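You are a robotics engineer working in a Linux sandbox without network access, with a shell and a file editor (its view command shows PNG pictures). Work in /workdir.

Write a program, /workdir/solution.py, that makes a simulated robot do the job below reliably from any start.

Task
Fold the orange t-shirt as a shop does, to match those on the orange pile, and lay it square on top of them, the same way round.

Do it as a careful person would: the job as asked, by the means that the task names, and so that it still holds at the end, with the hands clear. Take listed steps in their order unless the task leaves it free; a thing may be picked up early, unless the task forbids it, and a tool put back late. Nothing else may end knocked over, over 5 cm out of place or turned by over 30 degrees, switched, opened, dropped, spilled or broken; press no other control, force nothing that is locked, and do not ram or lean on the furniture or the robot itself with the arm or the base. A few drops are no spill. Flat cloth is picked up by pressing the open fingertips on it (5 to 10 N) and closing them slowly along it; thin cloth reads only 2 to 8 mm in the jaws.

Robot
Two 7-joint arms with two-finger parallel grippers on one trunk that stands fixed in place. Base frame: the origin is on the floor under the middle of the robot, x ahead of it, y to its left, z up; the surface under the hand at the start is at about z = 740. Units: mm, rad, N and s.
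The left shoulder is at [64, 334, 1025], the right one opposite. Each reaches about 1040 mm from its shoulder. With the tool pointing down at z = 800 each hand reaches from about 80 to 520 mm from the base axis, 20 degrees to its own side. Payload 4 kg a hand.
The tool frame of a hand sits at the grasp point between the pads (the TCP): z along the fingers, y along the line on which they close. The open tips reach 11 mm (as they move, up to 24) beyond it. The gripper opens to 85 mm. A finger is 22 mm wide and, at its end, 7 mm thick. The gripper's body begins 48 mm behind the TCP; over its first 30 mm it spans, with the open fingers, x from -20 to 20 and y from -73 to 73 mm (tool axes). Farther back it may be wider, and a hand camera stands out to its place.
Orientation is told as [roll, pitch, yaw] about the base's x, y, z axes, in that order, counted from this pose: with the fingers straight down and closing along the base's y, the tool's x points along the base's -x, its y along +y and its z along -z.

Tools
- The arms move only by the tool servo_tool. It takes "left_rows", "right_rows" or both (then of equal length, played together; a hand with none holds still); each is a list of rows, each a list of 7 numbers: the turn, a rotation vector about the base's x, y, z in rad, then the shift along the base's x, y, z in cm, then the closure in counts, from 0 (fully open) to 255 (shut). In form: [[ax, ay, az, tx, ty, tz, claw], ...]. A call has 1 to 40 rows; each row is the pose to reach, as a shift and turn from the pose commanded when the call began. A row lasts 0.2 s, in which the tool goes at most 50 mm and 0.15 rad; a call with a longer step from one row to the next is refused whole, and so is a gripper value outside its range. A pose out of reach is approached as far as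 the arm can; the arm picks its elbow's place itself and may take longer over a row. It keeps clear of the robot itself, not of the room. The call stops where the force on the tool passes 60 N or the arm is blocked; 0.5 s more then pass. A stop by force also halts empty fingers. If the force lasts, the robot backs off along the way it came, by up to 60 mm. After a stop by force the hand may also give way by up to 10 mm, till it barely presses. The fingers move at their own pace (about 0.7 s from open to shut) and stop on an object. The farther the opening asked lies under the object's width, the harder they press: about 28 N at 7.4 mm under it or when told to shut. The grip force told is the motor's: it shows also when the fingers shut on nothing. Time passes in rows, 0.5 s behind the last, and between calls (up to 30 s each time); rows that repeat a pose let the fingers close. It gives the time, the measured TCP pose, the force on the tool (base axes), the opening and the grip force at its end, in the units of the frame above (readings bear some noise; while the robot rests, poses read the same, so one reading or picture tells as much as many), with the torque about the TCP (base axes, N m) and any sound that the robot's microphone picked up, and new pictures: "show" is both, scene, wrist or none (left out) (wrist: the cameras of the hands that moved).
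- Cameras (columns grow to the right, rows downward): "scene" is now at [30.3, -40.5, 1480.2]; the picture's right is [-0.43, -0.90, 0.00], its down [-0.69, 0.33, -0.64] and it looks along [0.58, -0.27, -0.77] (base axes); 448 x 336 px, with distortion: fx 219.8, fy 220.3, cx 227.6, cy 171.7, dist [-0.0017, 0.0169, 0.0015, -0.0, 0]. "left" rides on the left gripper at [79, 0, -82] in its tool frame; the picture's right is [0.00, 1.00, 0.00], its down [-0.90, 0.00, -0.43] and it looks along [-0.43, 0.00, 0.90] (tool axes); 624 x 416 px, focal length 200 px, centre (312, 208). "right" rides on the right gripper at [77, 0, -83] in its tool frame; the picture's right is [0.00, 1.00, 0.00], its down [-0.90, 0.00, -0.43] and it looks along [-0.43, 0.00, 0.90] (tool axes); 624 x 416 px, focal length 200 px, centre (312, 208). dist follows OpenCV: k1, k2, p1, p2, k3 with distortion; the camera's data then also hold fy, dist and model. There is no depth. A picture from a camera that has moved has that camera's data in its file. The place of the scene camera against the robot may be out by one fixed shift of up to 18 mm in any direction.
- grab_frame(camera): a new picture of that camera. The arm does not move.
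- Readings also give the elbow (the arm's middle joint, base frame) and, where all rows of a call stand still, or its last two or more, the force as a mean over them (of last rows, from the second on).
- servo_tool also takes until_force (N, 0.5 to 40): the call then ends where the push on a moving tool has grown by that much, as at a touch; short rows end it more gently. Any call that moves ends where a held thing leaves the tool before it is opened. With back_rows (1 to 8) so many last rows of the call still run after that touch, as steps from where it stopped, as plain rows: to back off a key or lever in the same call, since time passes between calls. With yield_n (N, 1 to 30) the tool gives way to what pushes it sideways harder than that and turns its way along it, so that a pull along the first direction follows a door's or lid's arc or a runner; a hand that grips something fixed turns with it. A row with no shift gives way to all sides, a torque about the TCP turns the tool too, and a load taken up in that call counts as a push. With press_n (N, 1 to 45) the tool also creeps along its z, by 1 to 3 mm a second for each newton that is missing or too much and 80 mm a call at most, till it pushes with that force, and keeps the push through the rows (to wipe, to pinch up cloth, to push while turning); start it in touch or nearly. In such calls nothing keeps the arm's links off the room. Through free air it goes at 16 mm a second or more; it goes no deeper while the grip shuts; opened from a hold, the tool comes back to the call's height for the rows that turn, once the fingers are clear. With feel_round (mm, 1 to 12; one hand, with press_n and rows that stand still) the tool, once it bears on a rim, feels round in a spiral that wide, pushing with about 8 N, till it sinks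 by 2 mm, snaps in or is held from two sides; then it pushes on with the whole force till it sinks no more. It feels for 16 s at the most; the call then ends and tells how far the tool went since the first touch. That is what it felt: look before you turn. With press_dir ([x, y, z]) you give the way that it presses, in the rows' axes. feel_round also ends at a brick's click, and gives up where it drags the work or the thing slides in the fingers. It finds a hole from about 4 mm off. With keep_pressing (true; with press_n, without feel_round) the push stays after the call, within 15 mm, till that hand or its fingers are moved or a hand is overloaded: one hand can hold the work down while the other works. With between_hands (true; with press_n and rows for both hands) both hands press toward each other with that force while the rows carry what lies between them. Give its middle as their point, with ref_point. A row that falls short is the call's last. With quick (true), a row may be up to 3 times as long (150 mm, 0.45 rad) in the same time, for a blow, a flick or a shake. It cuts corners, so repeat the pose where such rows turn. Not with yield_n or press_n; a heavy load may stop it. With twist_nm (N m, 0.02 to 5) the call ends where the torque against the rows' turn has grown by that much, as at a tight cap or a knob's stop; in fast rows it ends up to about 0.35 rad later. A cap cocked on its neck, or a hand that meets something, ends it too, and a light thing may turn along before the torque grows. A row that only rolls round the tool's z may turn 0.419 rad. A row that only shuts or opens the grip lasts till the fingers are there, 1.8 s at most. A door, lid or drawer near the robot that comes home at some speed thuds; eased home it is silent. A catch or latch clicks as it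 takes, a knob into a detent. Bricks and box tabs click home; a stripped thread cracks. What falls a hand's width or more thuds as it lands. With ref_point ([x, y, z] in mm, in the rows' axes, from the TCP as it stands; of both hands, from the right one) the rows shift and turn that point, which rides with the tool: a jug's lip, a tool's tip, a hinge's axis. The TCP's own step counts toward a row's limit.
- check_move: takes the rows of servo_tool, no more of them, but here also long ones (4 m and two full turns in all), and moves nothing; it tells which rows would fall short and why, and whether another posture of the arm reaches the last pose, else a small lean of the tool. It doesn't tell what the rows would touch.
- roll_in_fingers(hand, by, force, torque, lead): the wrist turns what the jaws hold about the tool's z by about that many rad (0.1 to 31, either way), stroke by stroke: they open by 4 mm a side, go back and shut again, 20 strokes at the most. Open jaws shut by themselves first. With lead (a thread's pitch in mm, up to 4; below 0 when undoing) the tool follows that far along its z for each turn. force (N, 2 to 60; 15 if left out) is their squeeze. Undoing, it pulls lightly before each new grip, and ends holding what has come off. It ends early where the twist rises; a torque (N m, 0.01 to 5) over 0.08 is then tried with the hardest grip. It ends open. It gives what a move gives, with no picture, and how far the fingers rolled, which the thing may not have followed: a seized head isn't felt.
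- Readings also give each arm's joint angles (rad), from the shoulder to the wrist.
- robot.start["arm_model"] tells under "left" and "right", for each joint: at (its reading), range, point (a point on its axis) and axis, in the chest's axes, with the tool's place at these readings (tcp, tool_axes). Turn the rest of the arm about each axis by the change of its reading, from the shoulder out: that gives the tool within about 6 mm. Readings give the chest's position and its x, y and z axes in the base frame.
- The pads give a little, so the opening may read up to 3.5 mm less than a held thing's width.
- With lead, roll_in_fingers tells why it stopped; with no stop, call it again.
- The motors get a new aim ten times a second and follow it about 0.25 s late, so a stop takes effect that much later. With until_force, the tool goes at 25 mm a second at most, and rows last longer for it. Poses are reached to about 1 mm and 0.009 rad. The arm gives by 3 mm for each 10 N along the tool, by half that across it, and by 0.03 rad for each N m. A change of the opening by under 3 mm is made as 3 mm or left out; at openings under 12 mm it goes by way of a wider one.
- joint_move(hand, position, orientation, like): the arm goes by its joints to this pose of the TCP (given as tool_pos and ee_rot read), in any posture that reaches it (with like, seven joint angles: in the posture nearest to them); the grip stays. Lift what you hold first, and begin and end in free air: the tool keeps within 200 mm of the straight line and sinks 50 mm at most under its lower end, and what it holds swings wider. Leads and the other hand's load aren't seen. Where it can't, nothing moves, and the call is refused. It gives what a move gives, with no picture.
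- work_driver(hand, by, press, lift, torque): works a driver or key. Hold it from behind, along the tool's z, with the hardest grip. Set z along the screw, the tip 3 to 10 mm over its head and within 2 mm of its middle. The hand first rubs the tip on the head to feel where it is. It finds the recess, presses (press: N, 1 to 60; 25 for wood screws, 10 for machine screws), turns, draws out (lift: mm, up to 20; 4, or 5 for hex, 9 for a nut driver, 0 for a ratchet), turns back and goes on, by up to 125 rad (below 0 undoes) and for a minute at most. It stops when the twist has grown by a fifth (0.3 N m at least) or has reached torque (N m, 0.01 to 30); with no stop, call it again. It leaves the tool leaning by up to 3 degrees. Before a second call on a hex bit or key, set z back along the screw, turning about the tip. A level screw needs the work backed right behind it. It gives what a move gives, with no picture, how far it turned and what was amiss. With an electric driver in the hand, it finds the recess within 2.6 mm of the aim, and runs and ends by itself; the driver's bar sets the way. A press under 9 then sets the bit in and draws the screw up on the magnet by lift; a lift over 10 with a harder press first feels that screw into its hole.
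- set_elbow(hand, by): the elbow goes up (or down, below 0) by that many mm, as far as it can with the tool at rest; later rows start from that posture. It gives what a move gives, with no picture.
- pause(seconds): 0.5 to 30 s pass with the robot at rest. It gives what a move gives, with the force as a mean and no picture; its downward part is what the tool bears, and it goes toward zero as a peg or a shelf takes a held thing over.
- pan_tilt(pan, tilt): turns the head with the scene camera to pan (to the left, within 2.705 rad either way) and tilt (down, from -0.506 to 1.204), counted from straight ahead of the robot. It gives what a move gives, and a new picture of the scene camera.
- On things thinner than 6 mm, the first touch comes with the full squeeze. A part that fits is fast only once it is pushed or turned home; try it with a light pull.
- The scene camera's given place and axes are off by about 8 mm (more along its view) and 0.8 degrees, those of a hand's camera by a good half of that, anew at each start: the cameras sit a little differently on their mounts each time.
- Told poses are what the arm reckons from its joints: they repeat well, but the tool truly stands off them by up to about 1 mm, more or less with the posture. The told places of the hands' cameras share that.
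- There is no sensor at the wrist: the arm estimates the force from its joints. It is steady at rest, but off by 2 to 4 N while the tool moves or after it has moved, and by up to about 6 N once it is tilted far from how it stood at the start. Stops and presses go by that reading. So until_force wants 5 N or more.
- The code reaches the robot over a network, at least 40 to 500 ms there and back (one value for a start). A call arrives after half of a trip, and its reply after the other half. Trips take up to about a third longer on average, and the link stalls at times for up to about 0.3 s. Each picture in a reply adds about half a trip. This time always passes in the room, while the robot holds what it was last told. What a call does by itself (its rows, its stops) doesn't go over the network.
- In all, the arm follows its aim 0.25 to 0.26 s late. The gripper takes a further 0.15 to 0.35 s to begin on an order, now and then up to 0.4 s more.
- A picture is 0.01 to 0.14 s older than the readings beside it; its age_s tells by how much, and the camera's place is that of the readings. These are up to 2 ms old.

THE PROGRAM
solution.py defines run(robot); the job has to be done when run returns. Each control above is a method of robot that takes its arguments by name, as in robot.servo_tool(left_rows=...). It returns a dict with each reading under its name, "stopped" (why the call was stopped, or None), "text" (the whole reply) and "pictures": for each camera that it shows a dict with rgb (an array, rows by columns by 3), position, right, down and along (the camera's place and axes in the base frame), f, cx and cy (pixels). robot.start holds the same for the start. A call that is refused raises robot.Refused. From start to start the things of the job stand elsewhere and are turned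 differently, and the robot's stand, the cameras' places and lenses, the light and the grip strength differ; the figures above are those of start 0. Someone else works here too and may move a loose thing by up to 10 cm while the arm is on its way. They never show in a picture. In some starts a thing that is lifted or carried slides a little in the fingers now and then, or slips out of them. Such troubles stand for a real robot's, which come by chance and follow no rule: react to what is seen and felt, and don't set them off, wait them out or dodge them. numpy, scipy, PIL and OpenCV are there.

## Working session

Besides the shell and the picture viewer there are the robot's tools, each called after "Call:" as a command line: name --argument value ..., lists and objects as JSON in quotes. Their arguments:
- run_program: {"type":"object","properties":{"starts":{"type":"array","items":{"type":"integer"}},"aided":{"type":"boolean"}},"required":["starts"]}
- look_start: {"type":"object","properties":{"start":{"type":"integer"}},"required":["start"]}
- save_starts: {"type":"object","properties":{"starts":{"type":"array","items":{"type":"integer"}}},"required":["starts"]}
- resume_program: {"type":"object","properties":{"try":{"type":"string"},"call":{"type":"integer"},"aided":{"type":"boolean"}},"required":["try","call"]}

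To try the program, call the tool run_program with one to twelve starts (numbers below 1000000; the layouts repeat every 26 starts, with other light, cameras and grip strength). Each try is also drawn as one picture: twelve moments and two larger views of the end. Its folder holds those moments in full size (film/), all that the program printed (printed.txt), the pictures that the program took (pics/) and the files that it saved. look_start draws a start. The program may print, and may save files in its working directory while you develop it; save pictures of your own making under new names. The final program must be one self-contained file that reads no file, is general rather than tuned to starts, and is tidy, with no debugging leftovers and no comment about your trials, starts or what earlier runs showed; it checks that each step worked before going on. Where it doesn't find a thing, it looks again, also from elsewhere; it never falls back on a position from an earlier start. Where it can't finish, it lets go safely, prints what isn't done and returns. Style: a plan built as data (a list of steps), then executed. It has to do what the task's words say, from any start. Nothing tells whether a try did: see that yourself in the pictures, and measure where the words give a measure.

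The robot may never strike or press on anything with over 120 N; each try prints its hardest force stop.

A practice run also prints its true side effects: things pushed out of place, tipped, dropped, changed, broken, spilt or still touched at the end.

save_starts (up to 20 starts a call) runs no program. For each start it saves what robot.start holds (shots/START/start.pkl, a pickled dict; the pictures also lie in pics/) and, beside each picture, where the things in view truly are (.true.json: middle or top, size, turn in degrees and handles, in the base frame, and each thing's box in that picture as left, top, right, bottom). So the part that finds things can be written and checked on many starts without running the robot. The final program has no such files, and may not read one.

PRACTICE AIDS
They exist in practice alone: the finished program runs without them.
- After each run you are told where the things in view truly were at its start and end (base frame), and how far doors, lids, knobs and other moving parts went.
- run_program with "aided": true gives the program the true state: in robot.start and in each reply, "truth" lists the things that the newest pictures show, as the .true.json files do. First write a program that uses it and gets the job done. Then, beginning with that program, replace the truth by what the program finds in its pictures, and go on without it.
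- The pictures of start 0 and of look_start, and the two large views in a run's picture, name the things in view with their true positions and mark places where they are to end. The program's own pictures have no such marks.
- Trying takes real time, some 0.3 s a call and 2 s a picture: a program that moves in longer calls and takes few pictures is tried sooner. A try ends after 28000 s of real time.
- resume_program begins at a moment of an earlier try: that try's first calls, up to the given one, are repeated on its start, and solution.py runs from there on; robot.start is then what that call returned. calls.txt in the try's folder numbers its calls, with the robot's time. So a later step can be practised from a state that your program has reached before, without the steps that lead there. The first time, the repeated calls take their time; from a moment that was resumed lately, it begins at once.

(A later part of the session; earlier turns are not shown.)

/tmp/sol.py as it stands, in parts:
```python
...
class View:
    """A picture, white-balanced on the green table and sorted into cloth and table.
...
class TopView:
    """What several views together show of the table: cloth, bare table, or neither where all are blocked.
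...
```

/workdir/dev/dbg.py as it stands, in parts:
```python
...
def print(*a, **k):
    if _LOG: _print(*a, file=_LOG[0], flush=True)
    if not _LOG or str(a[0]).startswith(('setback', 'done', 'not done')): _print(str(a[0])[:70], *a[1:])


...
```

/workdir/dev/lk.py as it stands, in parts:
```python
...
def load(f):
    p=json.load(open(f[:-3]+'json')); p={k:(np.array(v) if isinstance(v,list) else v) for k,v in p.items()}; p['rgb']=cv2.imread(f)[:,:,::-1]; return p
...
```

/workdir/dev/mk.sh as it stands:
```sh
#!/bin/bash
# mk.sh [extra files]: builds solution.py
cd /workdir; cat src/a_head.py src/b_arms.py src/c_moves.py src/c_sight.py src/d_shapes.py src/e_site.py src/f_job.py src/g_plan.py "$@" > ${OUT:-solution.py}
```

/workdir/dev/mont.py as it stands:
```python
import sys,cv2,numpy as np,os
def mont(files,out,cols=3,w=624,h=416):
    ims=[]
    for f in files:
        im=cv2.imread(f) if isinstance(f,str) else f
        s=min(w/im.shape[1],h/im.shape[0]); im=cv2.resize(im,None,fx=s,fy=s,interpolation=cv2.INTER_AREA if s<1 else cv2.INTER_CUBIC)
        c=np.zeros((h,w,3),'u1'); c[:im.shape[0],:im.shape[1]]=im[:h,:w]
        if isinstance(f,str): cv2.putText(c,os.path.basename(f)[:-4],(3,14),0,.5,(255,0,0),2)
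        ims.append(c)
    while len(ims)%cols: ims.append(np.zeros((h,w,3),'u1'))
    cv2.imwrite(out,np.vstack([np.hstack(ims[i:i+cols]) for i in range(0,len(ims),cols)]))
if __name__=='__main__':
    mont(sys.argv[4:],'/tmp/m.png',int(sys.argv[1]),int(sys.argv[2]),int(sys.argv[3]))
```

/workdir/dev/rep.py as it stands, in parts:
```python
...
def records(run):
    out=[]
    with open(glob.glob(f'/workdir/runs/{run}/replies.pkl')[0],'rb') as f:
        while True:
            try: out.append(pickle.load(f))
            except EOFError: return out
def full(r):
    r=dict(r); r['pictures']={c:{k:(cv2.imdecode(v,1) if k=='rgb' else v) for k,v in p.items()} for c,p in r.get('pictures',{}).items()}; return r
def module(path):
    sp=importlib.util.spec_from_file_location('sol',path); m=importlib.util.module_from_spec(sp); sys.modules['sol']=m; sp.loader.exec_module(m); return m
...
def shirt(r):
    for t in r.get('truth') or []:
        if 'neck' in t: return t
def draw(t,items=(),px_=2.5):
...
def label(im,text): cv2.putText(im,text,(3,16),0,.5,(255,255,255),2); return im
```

```bash
cd /workdir; cat > dev/tv.py <<'EOF'
"""tv.py run [calls...]: montage of top views at looks."""
import sys,pickle,glob,cv2,numpy as np,os,re
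sys.path.insert(0,'/workdir/dev')
from rep import *
os.system('OUT=/tmp/sol.py /workdir/dev/mk.sh'); m=module('/tmp/sol.py')
def fixes(run):
    f=sorted(glob.glob(f'/workdir/runs/{run}/state_*.pkl'),key=lambda p:int(re.findall(r'(\d+)\.pkl',p)[0]))
    return pickle.load(open(f[-1],'rb'))[1]['job']['fixes']
def names(run):
    return {int(l[:3]):l[17:44].strip() for l in open(f'/workdir/runs/{run}/log.txt') if re.match(r' *\d+ \[',l) and l[:3].strip().isdigit()}
def views(run,r,fx=None):
    fx=fx or fixes(run); return [m.View(c,p,fx) for c,p in full(r)['pictures'].items()]
def top(run,k,R=None,low=None,size=(800,1000),text=None,h=3.):
    R=R or records(run); r=[x for x in R if x[0]==k][0][3]; T=shirt(r); V=views(run,r)
    c=np.array(T['middle'][:2]) if T and 'middle' in T else np.array([650,100.])
    low=np.array(low if low is not None else (250,c[1]-size[1]/2)); t=m.TopView(V,low,low+size,(h,))
    items=[('ring',np.array(T['own_corners'])[:2],(255,0,0)),('ring',np.array(T['own_corners'])[2:],(0,255,255)),('ring',np.array(T['neck']),(255,0,255))] if T else []
    nxt=[x for x in R if k<x[0]<k+6 and x[1]=='servo_tool' and 'refused' not in x[3] and min(x[3]['left_finger_gap'],x[3]['right_finger_gap'])<10]
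    if nxt:
        items+=[('ring',np.array(nxt[0][3][h_+'_tool_pos']),(255,255,255)) for h_ in('left','right') if nxt[0][3][h_+'_finger_gap']<10]
    return label(draw(t,items),text or f'{run[4:]} #{k}')
def looks(run):
    N=names(run); return [k for k,n in N.items() if n in('open_out/look','finish_flap/look','fold_length/look')]
def sheet(ims,cols,path='/tmp/m.png'):
    h=max(i.shape[0] for i in ims); w=max(i.shape[1] for i in ims); S=np.zeros((h*-(-len(ims)//cols),w*cols,3),'u1')
    for n,i in enumerate(ims): S[n//cols*h:n//cols*h+i.shape[0],n%cols*w:n%cols*w+i.shape[1]]=i
    cv2.imwrite(path,S)
if __name__=='__main__':
    ims=[]
    for a in sys.argv[1:]:
        run,_,ks=a.partition(':'); R=records(run)
        ims+=[top(run,k,R) for k in ([int(x) for x in ks.split(',')] if ks else looks(run))]
    sheet(ims,4 if len(ims)<=16 else 5)
EOF
python dev/tv.py 026_start21 026_start12
```

```text
(no output)
```

View /tmp/m.png

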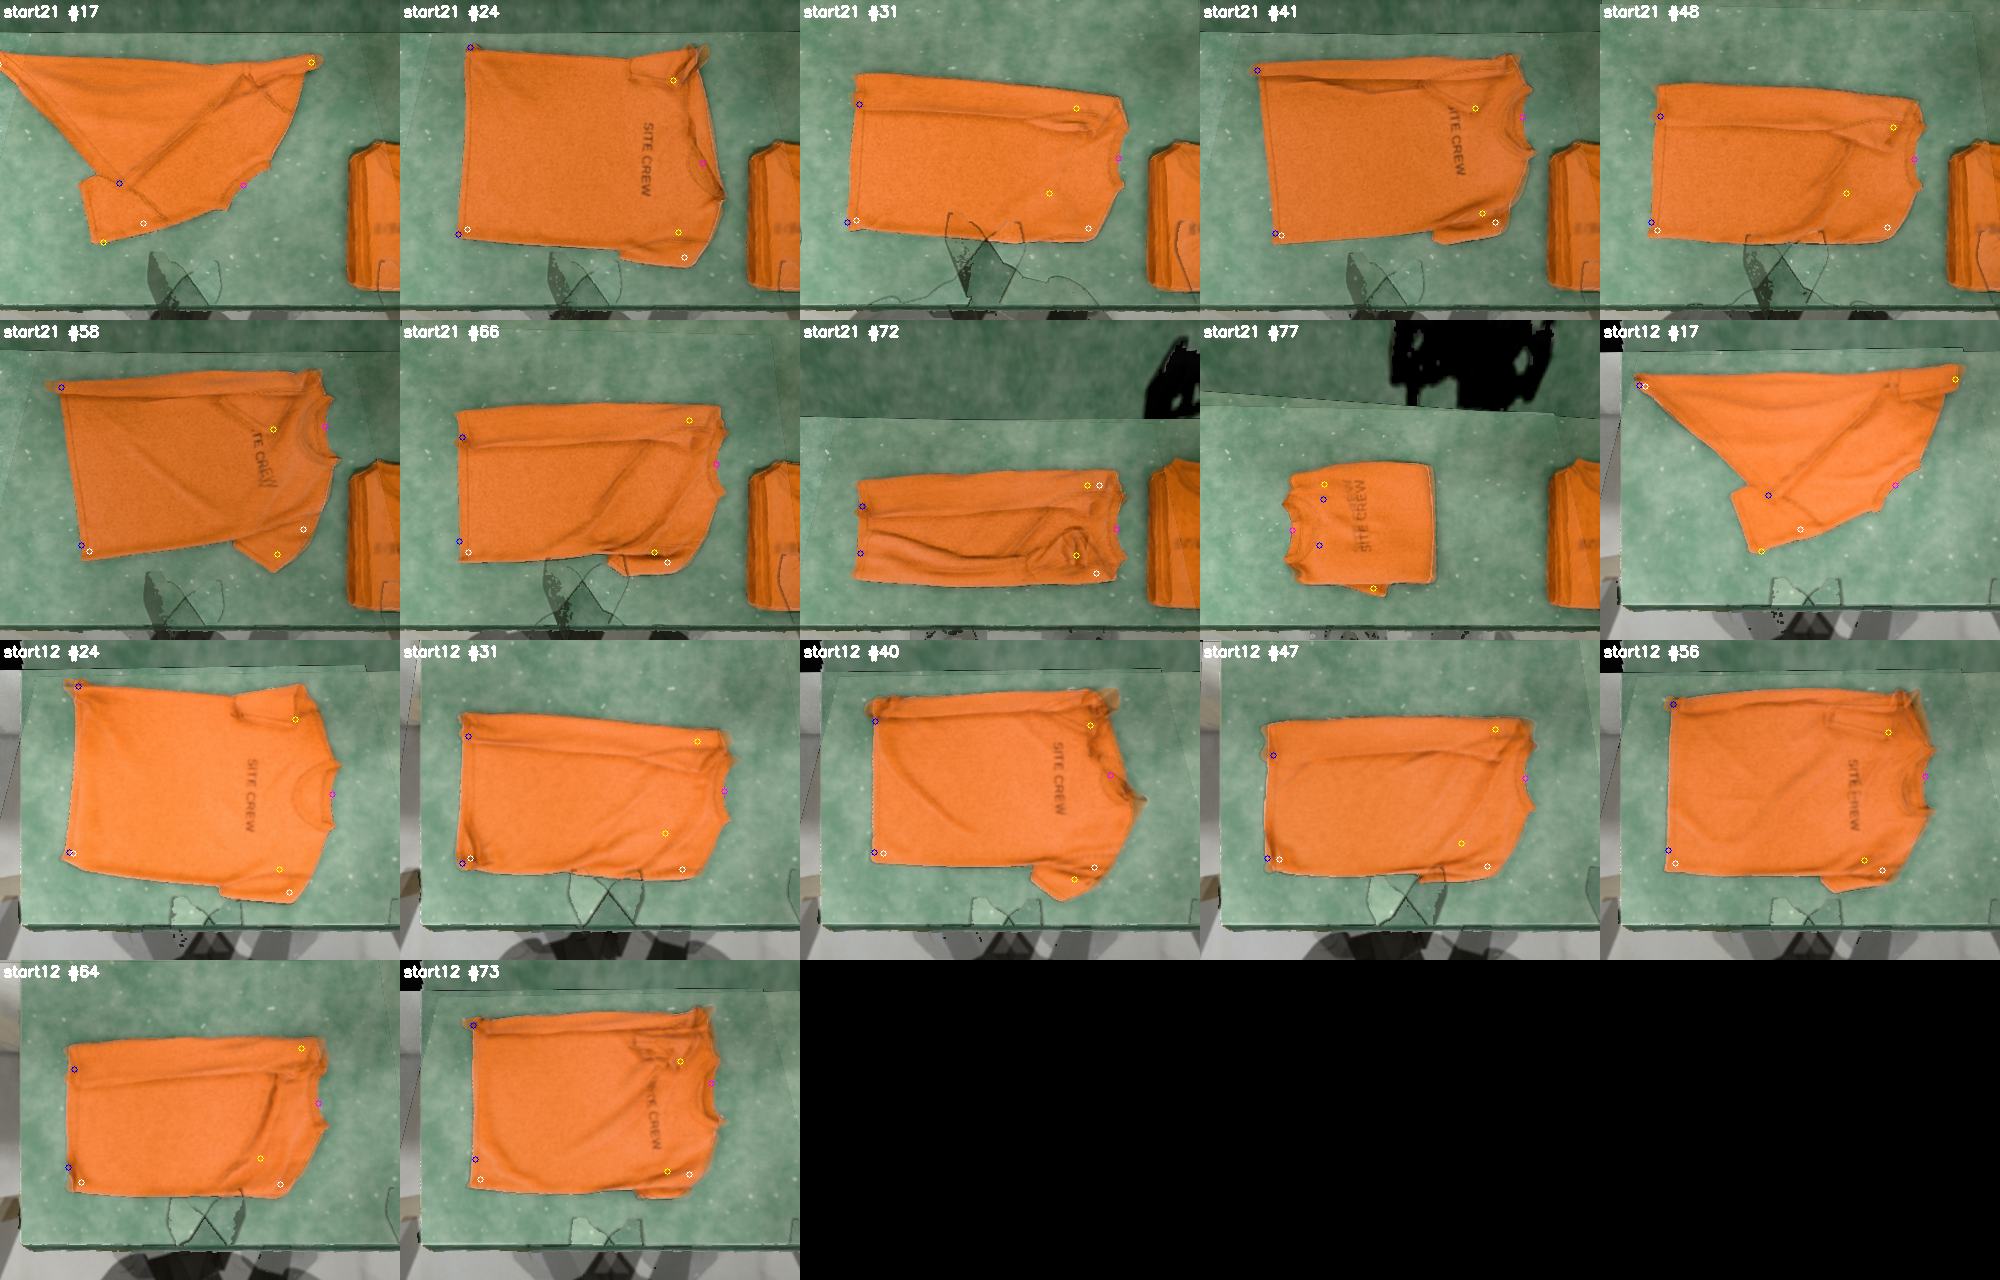

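```bash
cd /workdir; grep -n "AWAY" -A0 runs/024_start21/solution.py; grep -n "def lay_away" -A16 runs/024_start21/solution.py; grep -n "def stretch" -A24 runs/024_start21/solution.py; python dev/tv.py 026_start3 026_start13
```

```text
921:AWAY = [(370, 630), (360, 540), (500, 320), (680, 160), (880, 110)]
--
1117:        far = AWAY[-1][0] + shift
--
1120:        shift += max(far - AWAY[-1][0] - shift, -45.)
1121:        legs = [self.pair(x + shift, height, span) for x, height in AWAY[:-1]]
1122:        self.keep(self.arms.move(*legs, {'speed': 300, **self.pair(far, AWAY[-1][1], span)}, {'rows': 1}, show='scene', slack=50.))
1114:    def lay_away(self):
1115-        """Trails the hanging shirt onto the table, away from the robot; the hands end low at its far edge."""
1116-        span, shift = self.stretch(640), max(self.low[0] - 330, 0.)
1117-        far = AWAY[-1][0] + shift
1118-        while far > 700 and max(least_strain(hand, aim.tip) for hand, aim in self.pair(far, 60, span).items()) > .3:
1119-            far -= 10
1120-        shift += max(far - AWAY[-1][0] - shift, -45.)
1121-        legs = [self.pair(x + shift, height, span) for x, height in AWAY[:-1]]
1122-        self.keep(self.arms.move(*legs, {'speed': 300, **self.pair(far, AWAY[-1][1], span)}, {'rows': 1}, show='scene', slack=50.))
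1123-
1124-    def lay_toward(self):
1125-        """Trails the shirt that hangs by its hem onto the table toward the robot; returns its frame."""
1126-        span, near = self.stretch(730), max(self.low[0] + 75, 320.)
1127-        self.arms.move(self.pair(850, 720, span), self.pair(850, 620, span), self.pair(near + 110, 120, span),
1128-                       {'speed': 200, **self.pair(near, 14, span)}, slack=50.)
1129-        return Frame((self.arms.tip(LEFT) + self.arms.tip(RIGHT))[:2] / 2 - 20 * X, 0.)
1130-
1096:    def stretch(self, height):
1097-        """Lifts what both hands hold, brings them level and draws them apart till it is taut; returns their span."""
1098-        arms = self.arms
1099-        middle, across = (arms.tip(LEFT) + arms.tip(RIGHT)) / 2, arms.tip(LEFT) - arms.tip(RIGHT)
1100-        span = norm(across)
1101-        goal = sum(aim.tip for aim in self.pair(520, height, max(span, 560)).values()) / 2
1102-        turn, yaws = wrap(90 - bearing(across)), {hand: arms.aim[hand].yaw for hand in HANDS}
1103-        legs = []
1104-        for share, rise in ((.1, .3), (.45, .65), (.8, .9), (1., 1.)):
1105-            half = np.append(toward(bearing(across) + share * turn) * math.sqrt(span ** 2 - ((1 - rise) * across[2]) ** 2),
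1106-                             (1 - rise) * across[2]) / 2
1107-            centre = middle + vec(share, share, rise) * (goal - middle)
1108-            legs.append({hand: Aim(centre + SIDE[hand] * half, (1 - share) * yaws[hand], share * vec(50, 0)) for hand in HANDS})
1109-        arms.move(*legs, slack=60.)
1110-        arms.move({'speed': 100, **{hand: replace(arms.aim[hand], tip=arms.tip(hand) + vec(0, SIDE[hand] * max(840 - span, 80) / 2, 0), firm=False)
1111-                                    for hand in HANDS}}, until_force=8.)
1112-        return norm(arms.tip(LEFT) - arms.tip(RIGHT)) - 14
1113-
1114-    def lay_away(self):
1115-        """Trails the hanging shirt onto the table, away from the robot; the hands end low at its far edge."""
1116-        span, shift = self.stretch(640), max(self.low[0] - 330, 0.)
1117-        far = AWAY[-1][0] + shift
1118-        while far > 700 and max(least_strain(hand, aim.tip) for hand, aim in self.pair(far, 60, span).items()) > .3:
1119-            far -= 10
1120-        shift += max(far - AWAY[-1][0] - shift, -45.)
```

View /tmp/m.png

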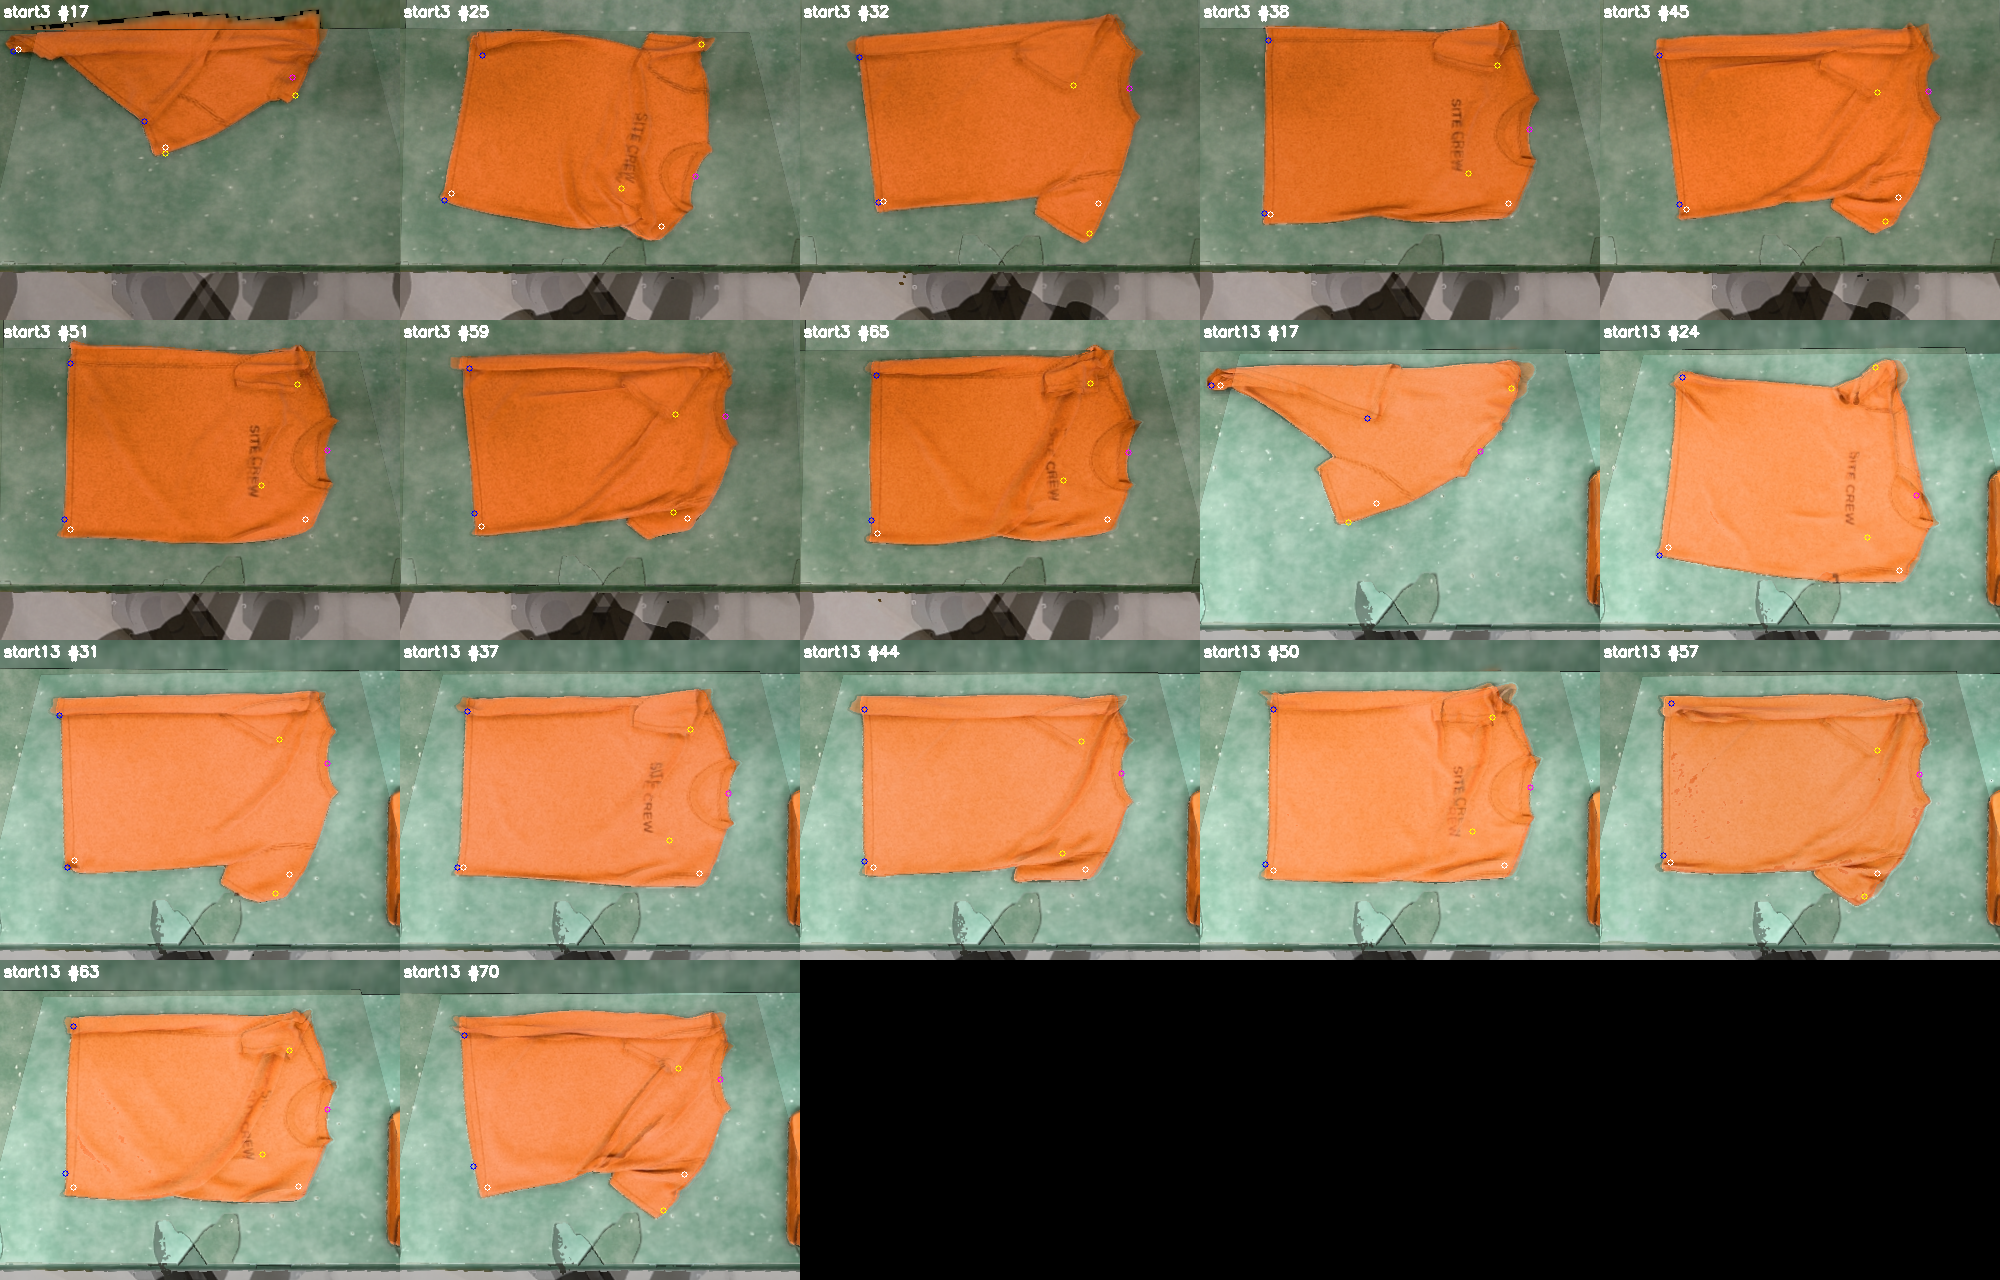

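```bash
cd /workdir; cat dev/lk.py; python - <<'EOF'
import pickle
D=pickle.load(open('dev/looks024.pkl','rb'))
print(len(D)); d=D[0]; print({k:(type(v).__name__) for k,v in d.items()})
print([(d.get('start'),d.get('call'),d.get('where')) for d in D][:80])
EOF
```

```text
"""Recorded looks for offline perception tests."""
import sys; sys.path.insert(0,'/workdir/dev')
from rep import *
import json
os.system('OUT=/tmp/sol.py /workdir/dev/mk.sh'); m=module('/tmp/sol.py')
def load(f):
    p=json.load(open(f[:-3]+'json')); p={k:(np.array(v) if isinstance(v,list) else v) for k,v in p.items()}; p['rgb']=cv2.imread(f)[:,:,::-1]; return p
def job(d):
    j=object.__new__(m.Job); j.fixes=d['fx']; j.low,j.high=d['low'],d['high']; j.pile=m.Frame(np.array(d['pile'][:2],float),d['pile'][2]); j.pile_height=39.
    j.views=[m.View(c,load(f),j.fixes) for c in m.CAMERAS for f in glob.glob(f"/workdir/runs/{d['run']}/pics/{d['pic']:03d}_{c}.png")]
    return j
def face(T):
    a=T[1,:2]-T[0,:2]; b=T[4,:2]-T[:2,:2].mean(0); return 'up' if a[0]*b[1]-a[1]*b[0]>0 else 'down'
D=[d for f in sorted(glob.glob('/workdir/dev/looks*.pkl')) for d in pickle.load(open(f,'rb'))]
60
{'name': 'str', 'run': 'str', 'pic': 'int', 'fx': 'dict', 'low': 'ndarray', 'high': 'ndarray', 'pile': 'tuple', 'T': 'ndarray', 'nxt': 'list', 'stretch': 'list', 'where': 'str'}
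[(None, None, 'lay_flat/look'), (None, None, 'lay_flat/look'), (None, None, 'lay_flat/look'), (None, None, 'lay_flat/look'), (None, None, 'lay_flat/look'), (None, None, 'lay_flat/look'), (None, None, 'lay_flat/look'), (None, None, 'lay_flat/look'), (None, None, 'let_go/look'), (None, None, 'let_go/look'), (None, None, 'lay_flat/look'), (None, None, 'let_go/look'), (None, None, 'lay_flat/look'), (None, None, 'lay_flat/look'), (None, None, 'lay_flat/look'), (None, None, 'make_room/look'), (None, None, 'lay_flat/look'), (None, None, 'lay_flat/look'), (None, None, 'lay_flat/look'), (None, None, 'lay_flat/look'), (None, None, 'lay_flat/look'), (None, None, 'lay_flat/look'), (None, None, 'fold_far_side/look'), (None, None, 'let_go/look'), (None, None, 'lay_flat/look'), (None, None, 'let_go/look'), (None, None, 'let_go/look'), (None, None, 'lay_flat/look'), (None, None, 'lay_flat/look'), (None, None, 'lay_flat/look'), (None, None, 'lay_flat/look'), (None, None, 'lay_flat/look'), (None, None, 'lay_flat/look'), (None, None, 'make_room/look'), (None, None, 'lay_flat/look'), (None, None, 'lay_flat/look'), (None, None, 'lay_flat/look'), (None, None, 'fold_far_side/look'), (None, None, 'fold_near_side/look'), (None, None, 'lay_flat/look'), (None, None, 'lay_flat/look'), (None, None, 'lay_flat/look'), (None, None, 'lay_flat/look'), (None, None, 'make_room/look'), (None, None, 'let_go/look'), (None, None, 'lay_flat/look'), (None, None, 'lay_flat/look'), (None, None, 'let_go/look'), (None, None, 'lay_flat/look'), (None, None, 'lay_flat/look'), (None, None, 'lay_flat/look'), (None, None, 'lay_flat/look'), (None, None, 'fold_far_side/look'), (None, None, 'fold_near_side/look'), (None, None, 'fold_length/look'), (None, None, 'make_room/look'), (None, None, 'lay_flat/look'), (None, None, 'lay_flat/look'),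 (None, None, 'fold_far_side/look'), (None, None, 'fold_near_side/look')]
```

```bash
cd /workdir; python dev/tv.py 026_start8 026_start17 026_start19
```

```text
(no output)
```

View /tmp/m.png

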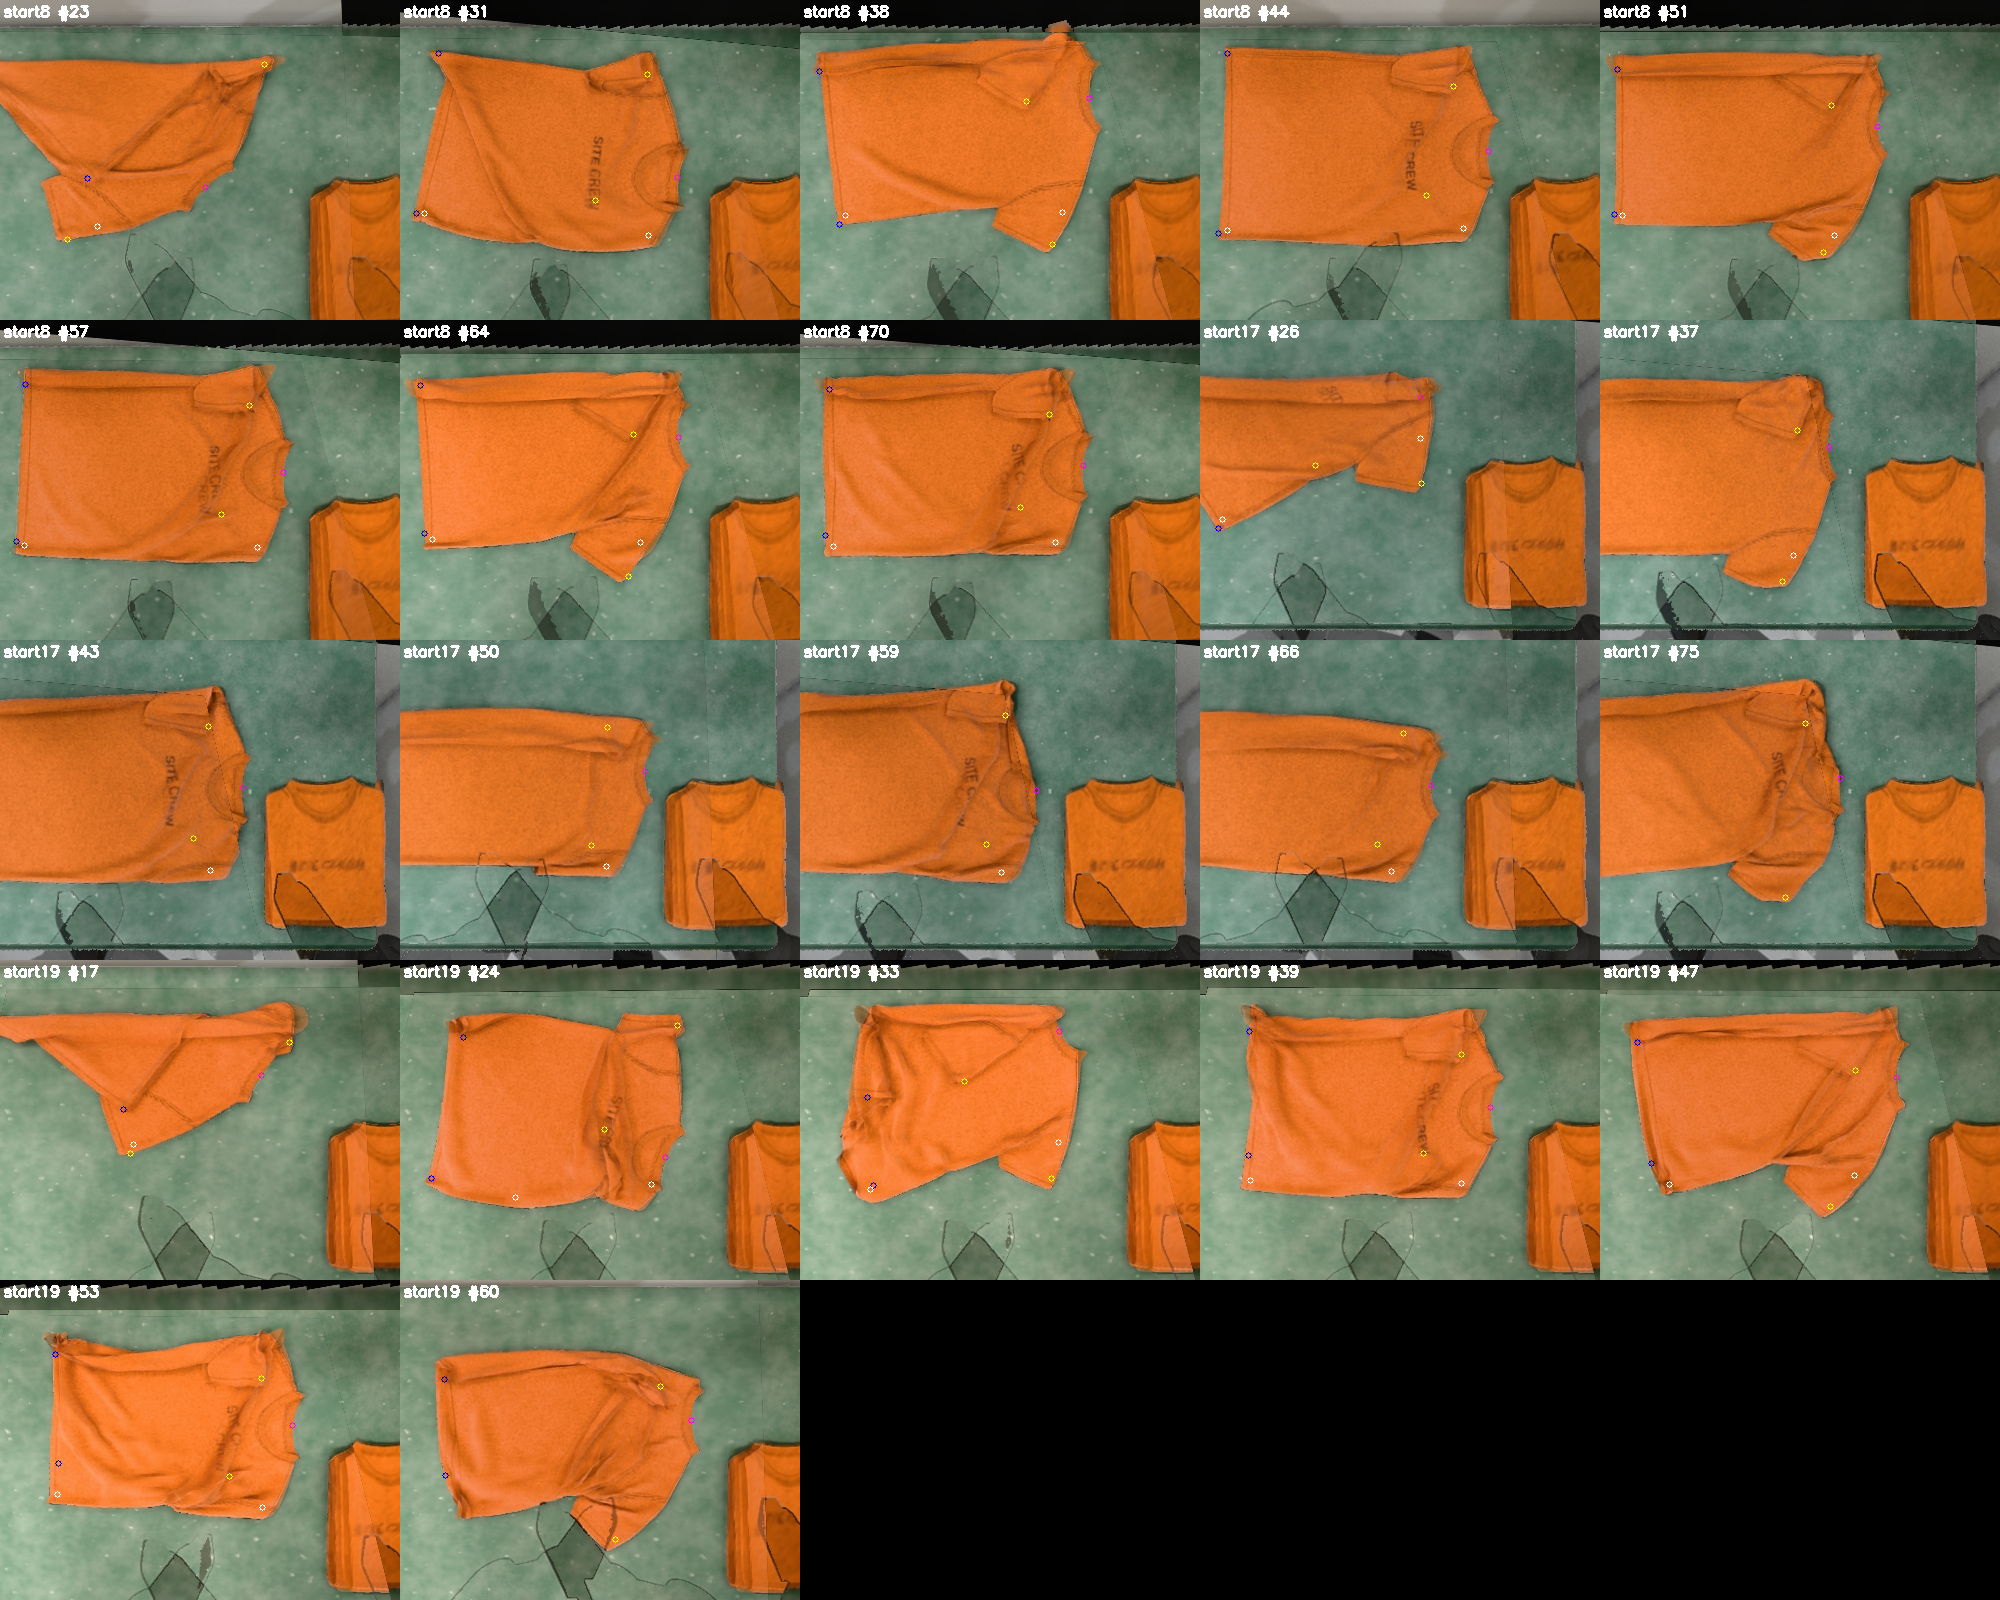

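```bash
cd /workdir; cat > /tmp/a.py <<'EOF'
import sys; sys.path.insert(0,'/workdir/dev')
from tv import *
ims=[]
for s in (0,4,6,7,20):
    run=f'026_start{s}'; R=records(run); N=names(run)
    ks=[k for k,n in N.items() if n in('open_out/look','let_go/look')]
    mid=[x for x in R if x[0]==ks[0]][0][3]; y=(mid['left_tool_pos'][1]+mid['right_tool_pos'][1])/2
    ims+=[cv2.resize(top(run,k,R,low=(200,y-560),size=(850,1150)),None,fx=.72,fy=.72,interpolation=cv2.INTER_AREA) for k in ks]
sheet(ims,6)
EOF
python /tmp/a.py
```

```text
(no output)
```

View /tmp/m.png

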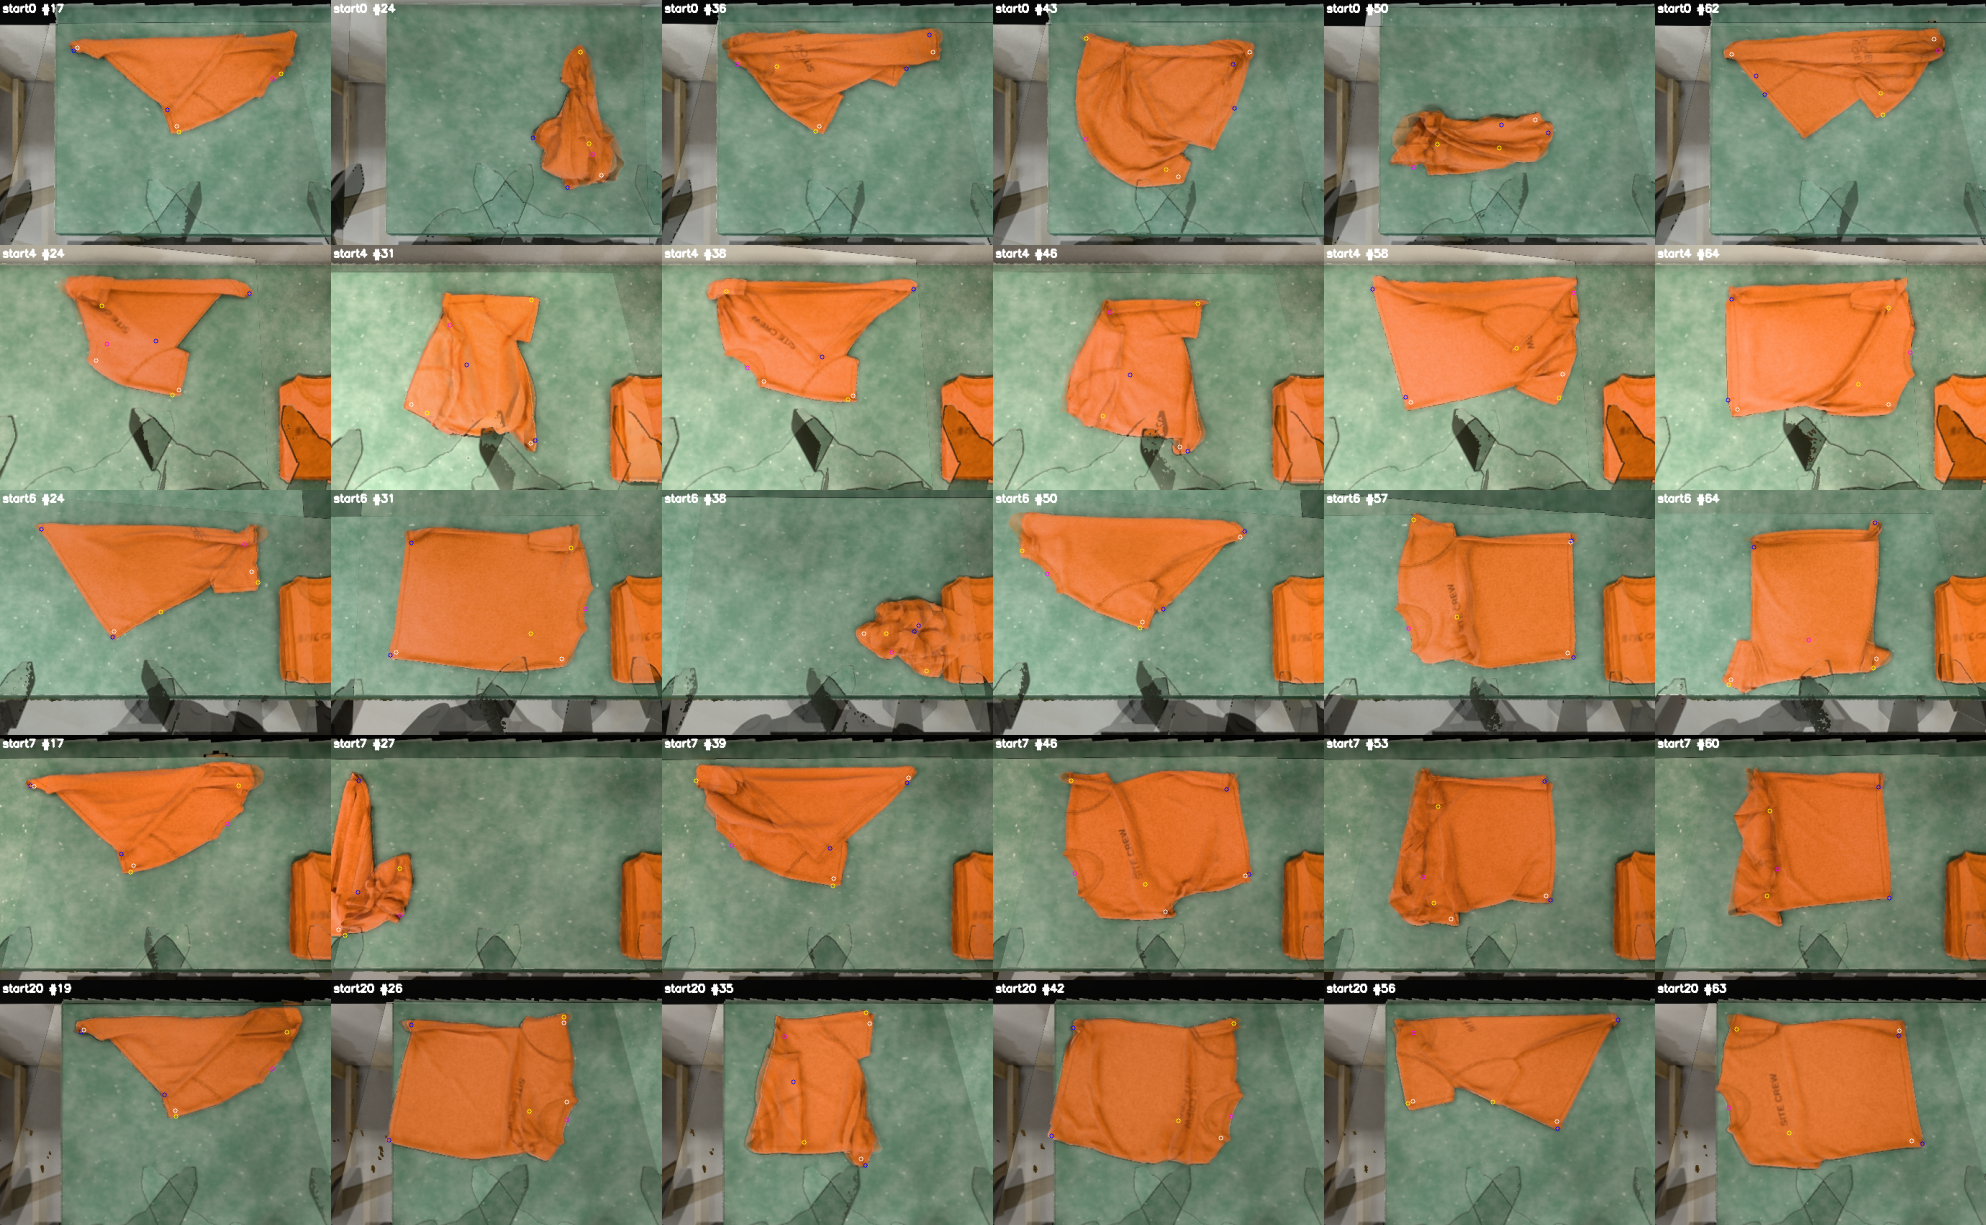

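```bash
cd /workdir; p(){ awk -v a=$2 -v b=$3 '{n=$1+0; if ($2 ~ /^\[/) on=(n>=a&&n<=b)} on' runs/026_start$1/log.txt | grep -v "  T \[\|\. fit\|find_pile" | cut -c1-210; echo; }; p 0 18 23; p 0 44 49; p 6 32 37; p 7 18 24; p 17 25 30; p 19 24 29; p 20 43 47
```

```text
 18 [ 642| 71.4] open_out/pinch              l[882, 442, 845] F2 g46.5 r[588, 83, 841] F1 g45.8  
 19 [ 714| 75.2] open_out/pinch              l[881, 420, 790] F2 g2.4 r[610, 75, 787] F2 g3.1  
 20 [ 792| 78.2] lay_away/stretch            l[505, 352, 1398] F4 g2.4 r[503, -92, 1395] F4 g3.1  
 21 [ 900| 83.5] lay_away/stretch            l[505, 456, 1399] F2 g1.0 r[502, -196, 1396] F5 g3.1 STOP stopped in row 6 (right hand): the force on the tool changed by as much as was asked; the  
      . stretch 599 
 22 [1031| 89.2] open_out/lay_away           l[867, 429, 871] F3 g0.0 r[868, -169, 872] F4 g2.8  pic
 23 [1070| 91.1] _run_code/let_go            l[867, 429, 870] F3 g39.9 r[868, -169, 871] F4 g39.9  

 44 [2230|173.2] settle/swing_to            joint_mov l[537, 380, 1150] F2 g85.0  
      . choose_hold Hold(loose -12 sure=(False, False) ['[435, 46]', '[878, -192]']) 
 45 [2236|176.8] open_out/pinch              l[416, 32, 841] F1 g46.5 r[882, -222, 843] F3 g46.5  
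 46 [2310|180.0] open_out/pinch              l[434, 46, 787] F1 g3.1 r[868, -202, 789] F2 g1.8  
 47 [2399|183.9] lay_away/stretch            l[505, 381, 1398] F3 g3.1 r[506, -126, 1399] F3 g0.3  
setback: the right hand has no cloth in it
 48 [2469|186.0] _run_code/let_go            l[556, 299, 824] F0 g3.1 r[557, -324, 1131] F2 g85.0  
 49 [2522|188.6] _run_code/let_go            l[557, 299, 823] F1 g39.9 r[558, -324, 1131] F2 g85.0  

 32 [1138|112.1] open_out/pinch              l[469, 639, 839] F2 g48.3 r[447, 31, 842] F0 g43.5  
 33 [1220|116.3] open_out/pinch              l[484, 621, 786] F2 g2.7 r[464, 45, 787] F1 g3.5  
 34 [1296|119.7] lay_away/stretch            l[504, 577, 1398] F3 g3.2 r[502, 0, 1395] F4 g3.5  
 35 [1353|122.6] lay_away/stretch            l[503, 623, 1395] F3 g0.0 r[501, -44, 1394] F2 g3.5 STOP stopped in row 3 (left hand): the force on the tool passed its limit at 60 N (the readings 
setback: the left hand has no cloth in it
 36 [1435|125.6] _run_code/let_go            l[556, 676, 1133] F2 g85.3 r[554, 60, 823] F2 g3.5  
 37 [1488|128.1] _run_code/let_go            l[556, 676, 1133] F2 g85.3 r[553, 60, 821] F1 g40.5  

 18 [ 732| 74.6] open_out/pinch              l[869, 592, 843] F2 g46.1 r[571, 232, 842] F4 g46.4  
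 19 [ 735| 77.1] pinch/settle               set_elbow r[572, 232, 843] F3 g46.4  
 20 [ 799| 80.7] open_out/pinch              l[870, 570, 790] F2 g0.0 r[594, 225, 790] F2 g2.3 STOP stopped in row 12 (left hand): the held thing left the tool; the commanded pose is now the 
 21 [ 834| 82.6] open_out/pinch              l[870, 586, 841] F2 g58.3  
 22 [ 902| 85.9] open_out/pinch              l[869, 558, 789] F1 g2.9  
 23 [ 986| 89.7] lay_away/stretch            l[504, 347, 1399] F2 g2.9 r[502, -87, 1396] F3 g1.6  
 24 [1133| 98.8] lay_away/stretch            l[505, 551, 1398] F2 g2.9 r[502, -290, 1397] F2 g1.6  
      . stretch 773 

 25 [ 834| 92.0] _run_code/open_out          l[859, 764, 781] F2 g2.4 r[865, 33, 788] F1 g3.1  
 26 [ 892| 96.8] open_out/look               l[535, 600, 1150] F2 g84.8 r[536, 35, 1150] F2 g85.2  pic
 27 [ 897|100.2] open_out/pinch              l[527, 550, 840] F1 g48.0 r[753, 27, 847] F1 g44.4  
 28 [ 949|103.3] open_out/pinch              l[549, 543, 786] F2 g3.6 r[754, 48, 787] F3 g2.4  
 29 [1068|105.4] lay_away/stretch            l[534, 568, 1082] F2 g0.0 r[685, 49, 1082] F1 g0.4 STOP stopped in row 5 (left hand): the held thing left the tool; the commanded pose is now the  
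setback: the left hand has no cloth in it
 30 [1084|107.3] _run_code/let_go            l[534, 568, 1081] F1 g40.0 r[685, 49, 1081] F2 g40.4  

 24 [1356|103.2] open_out/look               l[535, 448, 1151] F1 g85.0 r[538, -118, 1151] F2 g85.0  pic
 25 [1362|107.7] open_out/pinch              l[431, 312, 841] F2 g46.5 r[477, -52, 841] F2 g46.5  
 26 [1410|111.3] open_out/pinch              l[455, 311, 788] F3 g2.1 r[488, -31, 788] F1 g0.0 STOP stopped in row 12 (right hand): the held thing left the tool; the commanded pose is now th 
 27 [1438|113.1] open_out/pinch              r[479, -44, 838] F1 g58.1  
 28 [1472|116.5] open_out/pinch              r[491, -17, 787] F2 g2.8  
 29 [1544|120.5] lay_away/stretch            l[508, 359, 1401] F3 g2.1 r[502, 28, 1396] F2 g2.8  

 43 [2116|158.9] open_out/hang               r[417, -655, 1153] F2 g85.3  
 44 [2119|161.3] hang/pinch                  l[494, -249, 845] F2 g42.1  
 45 [2165|164.6] hang/pinch                  l[501, -229, 788] F2 g0.0 STOP stopped in row 12 (left hand): the held thing left the tool; the commanded pose is now the 
 46 [2169|166.0] hang/pinch                  l[494, -244, 838] F3 g54.4  
 47 [2220|169.6] hang/pinch                  l[506, -221, 789] F2 g2.5  
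```

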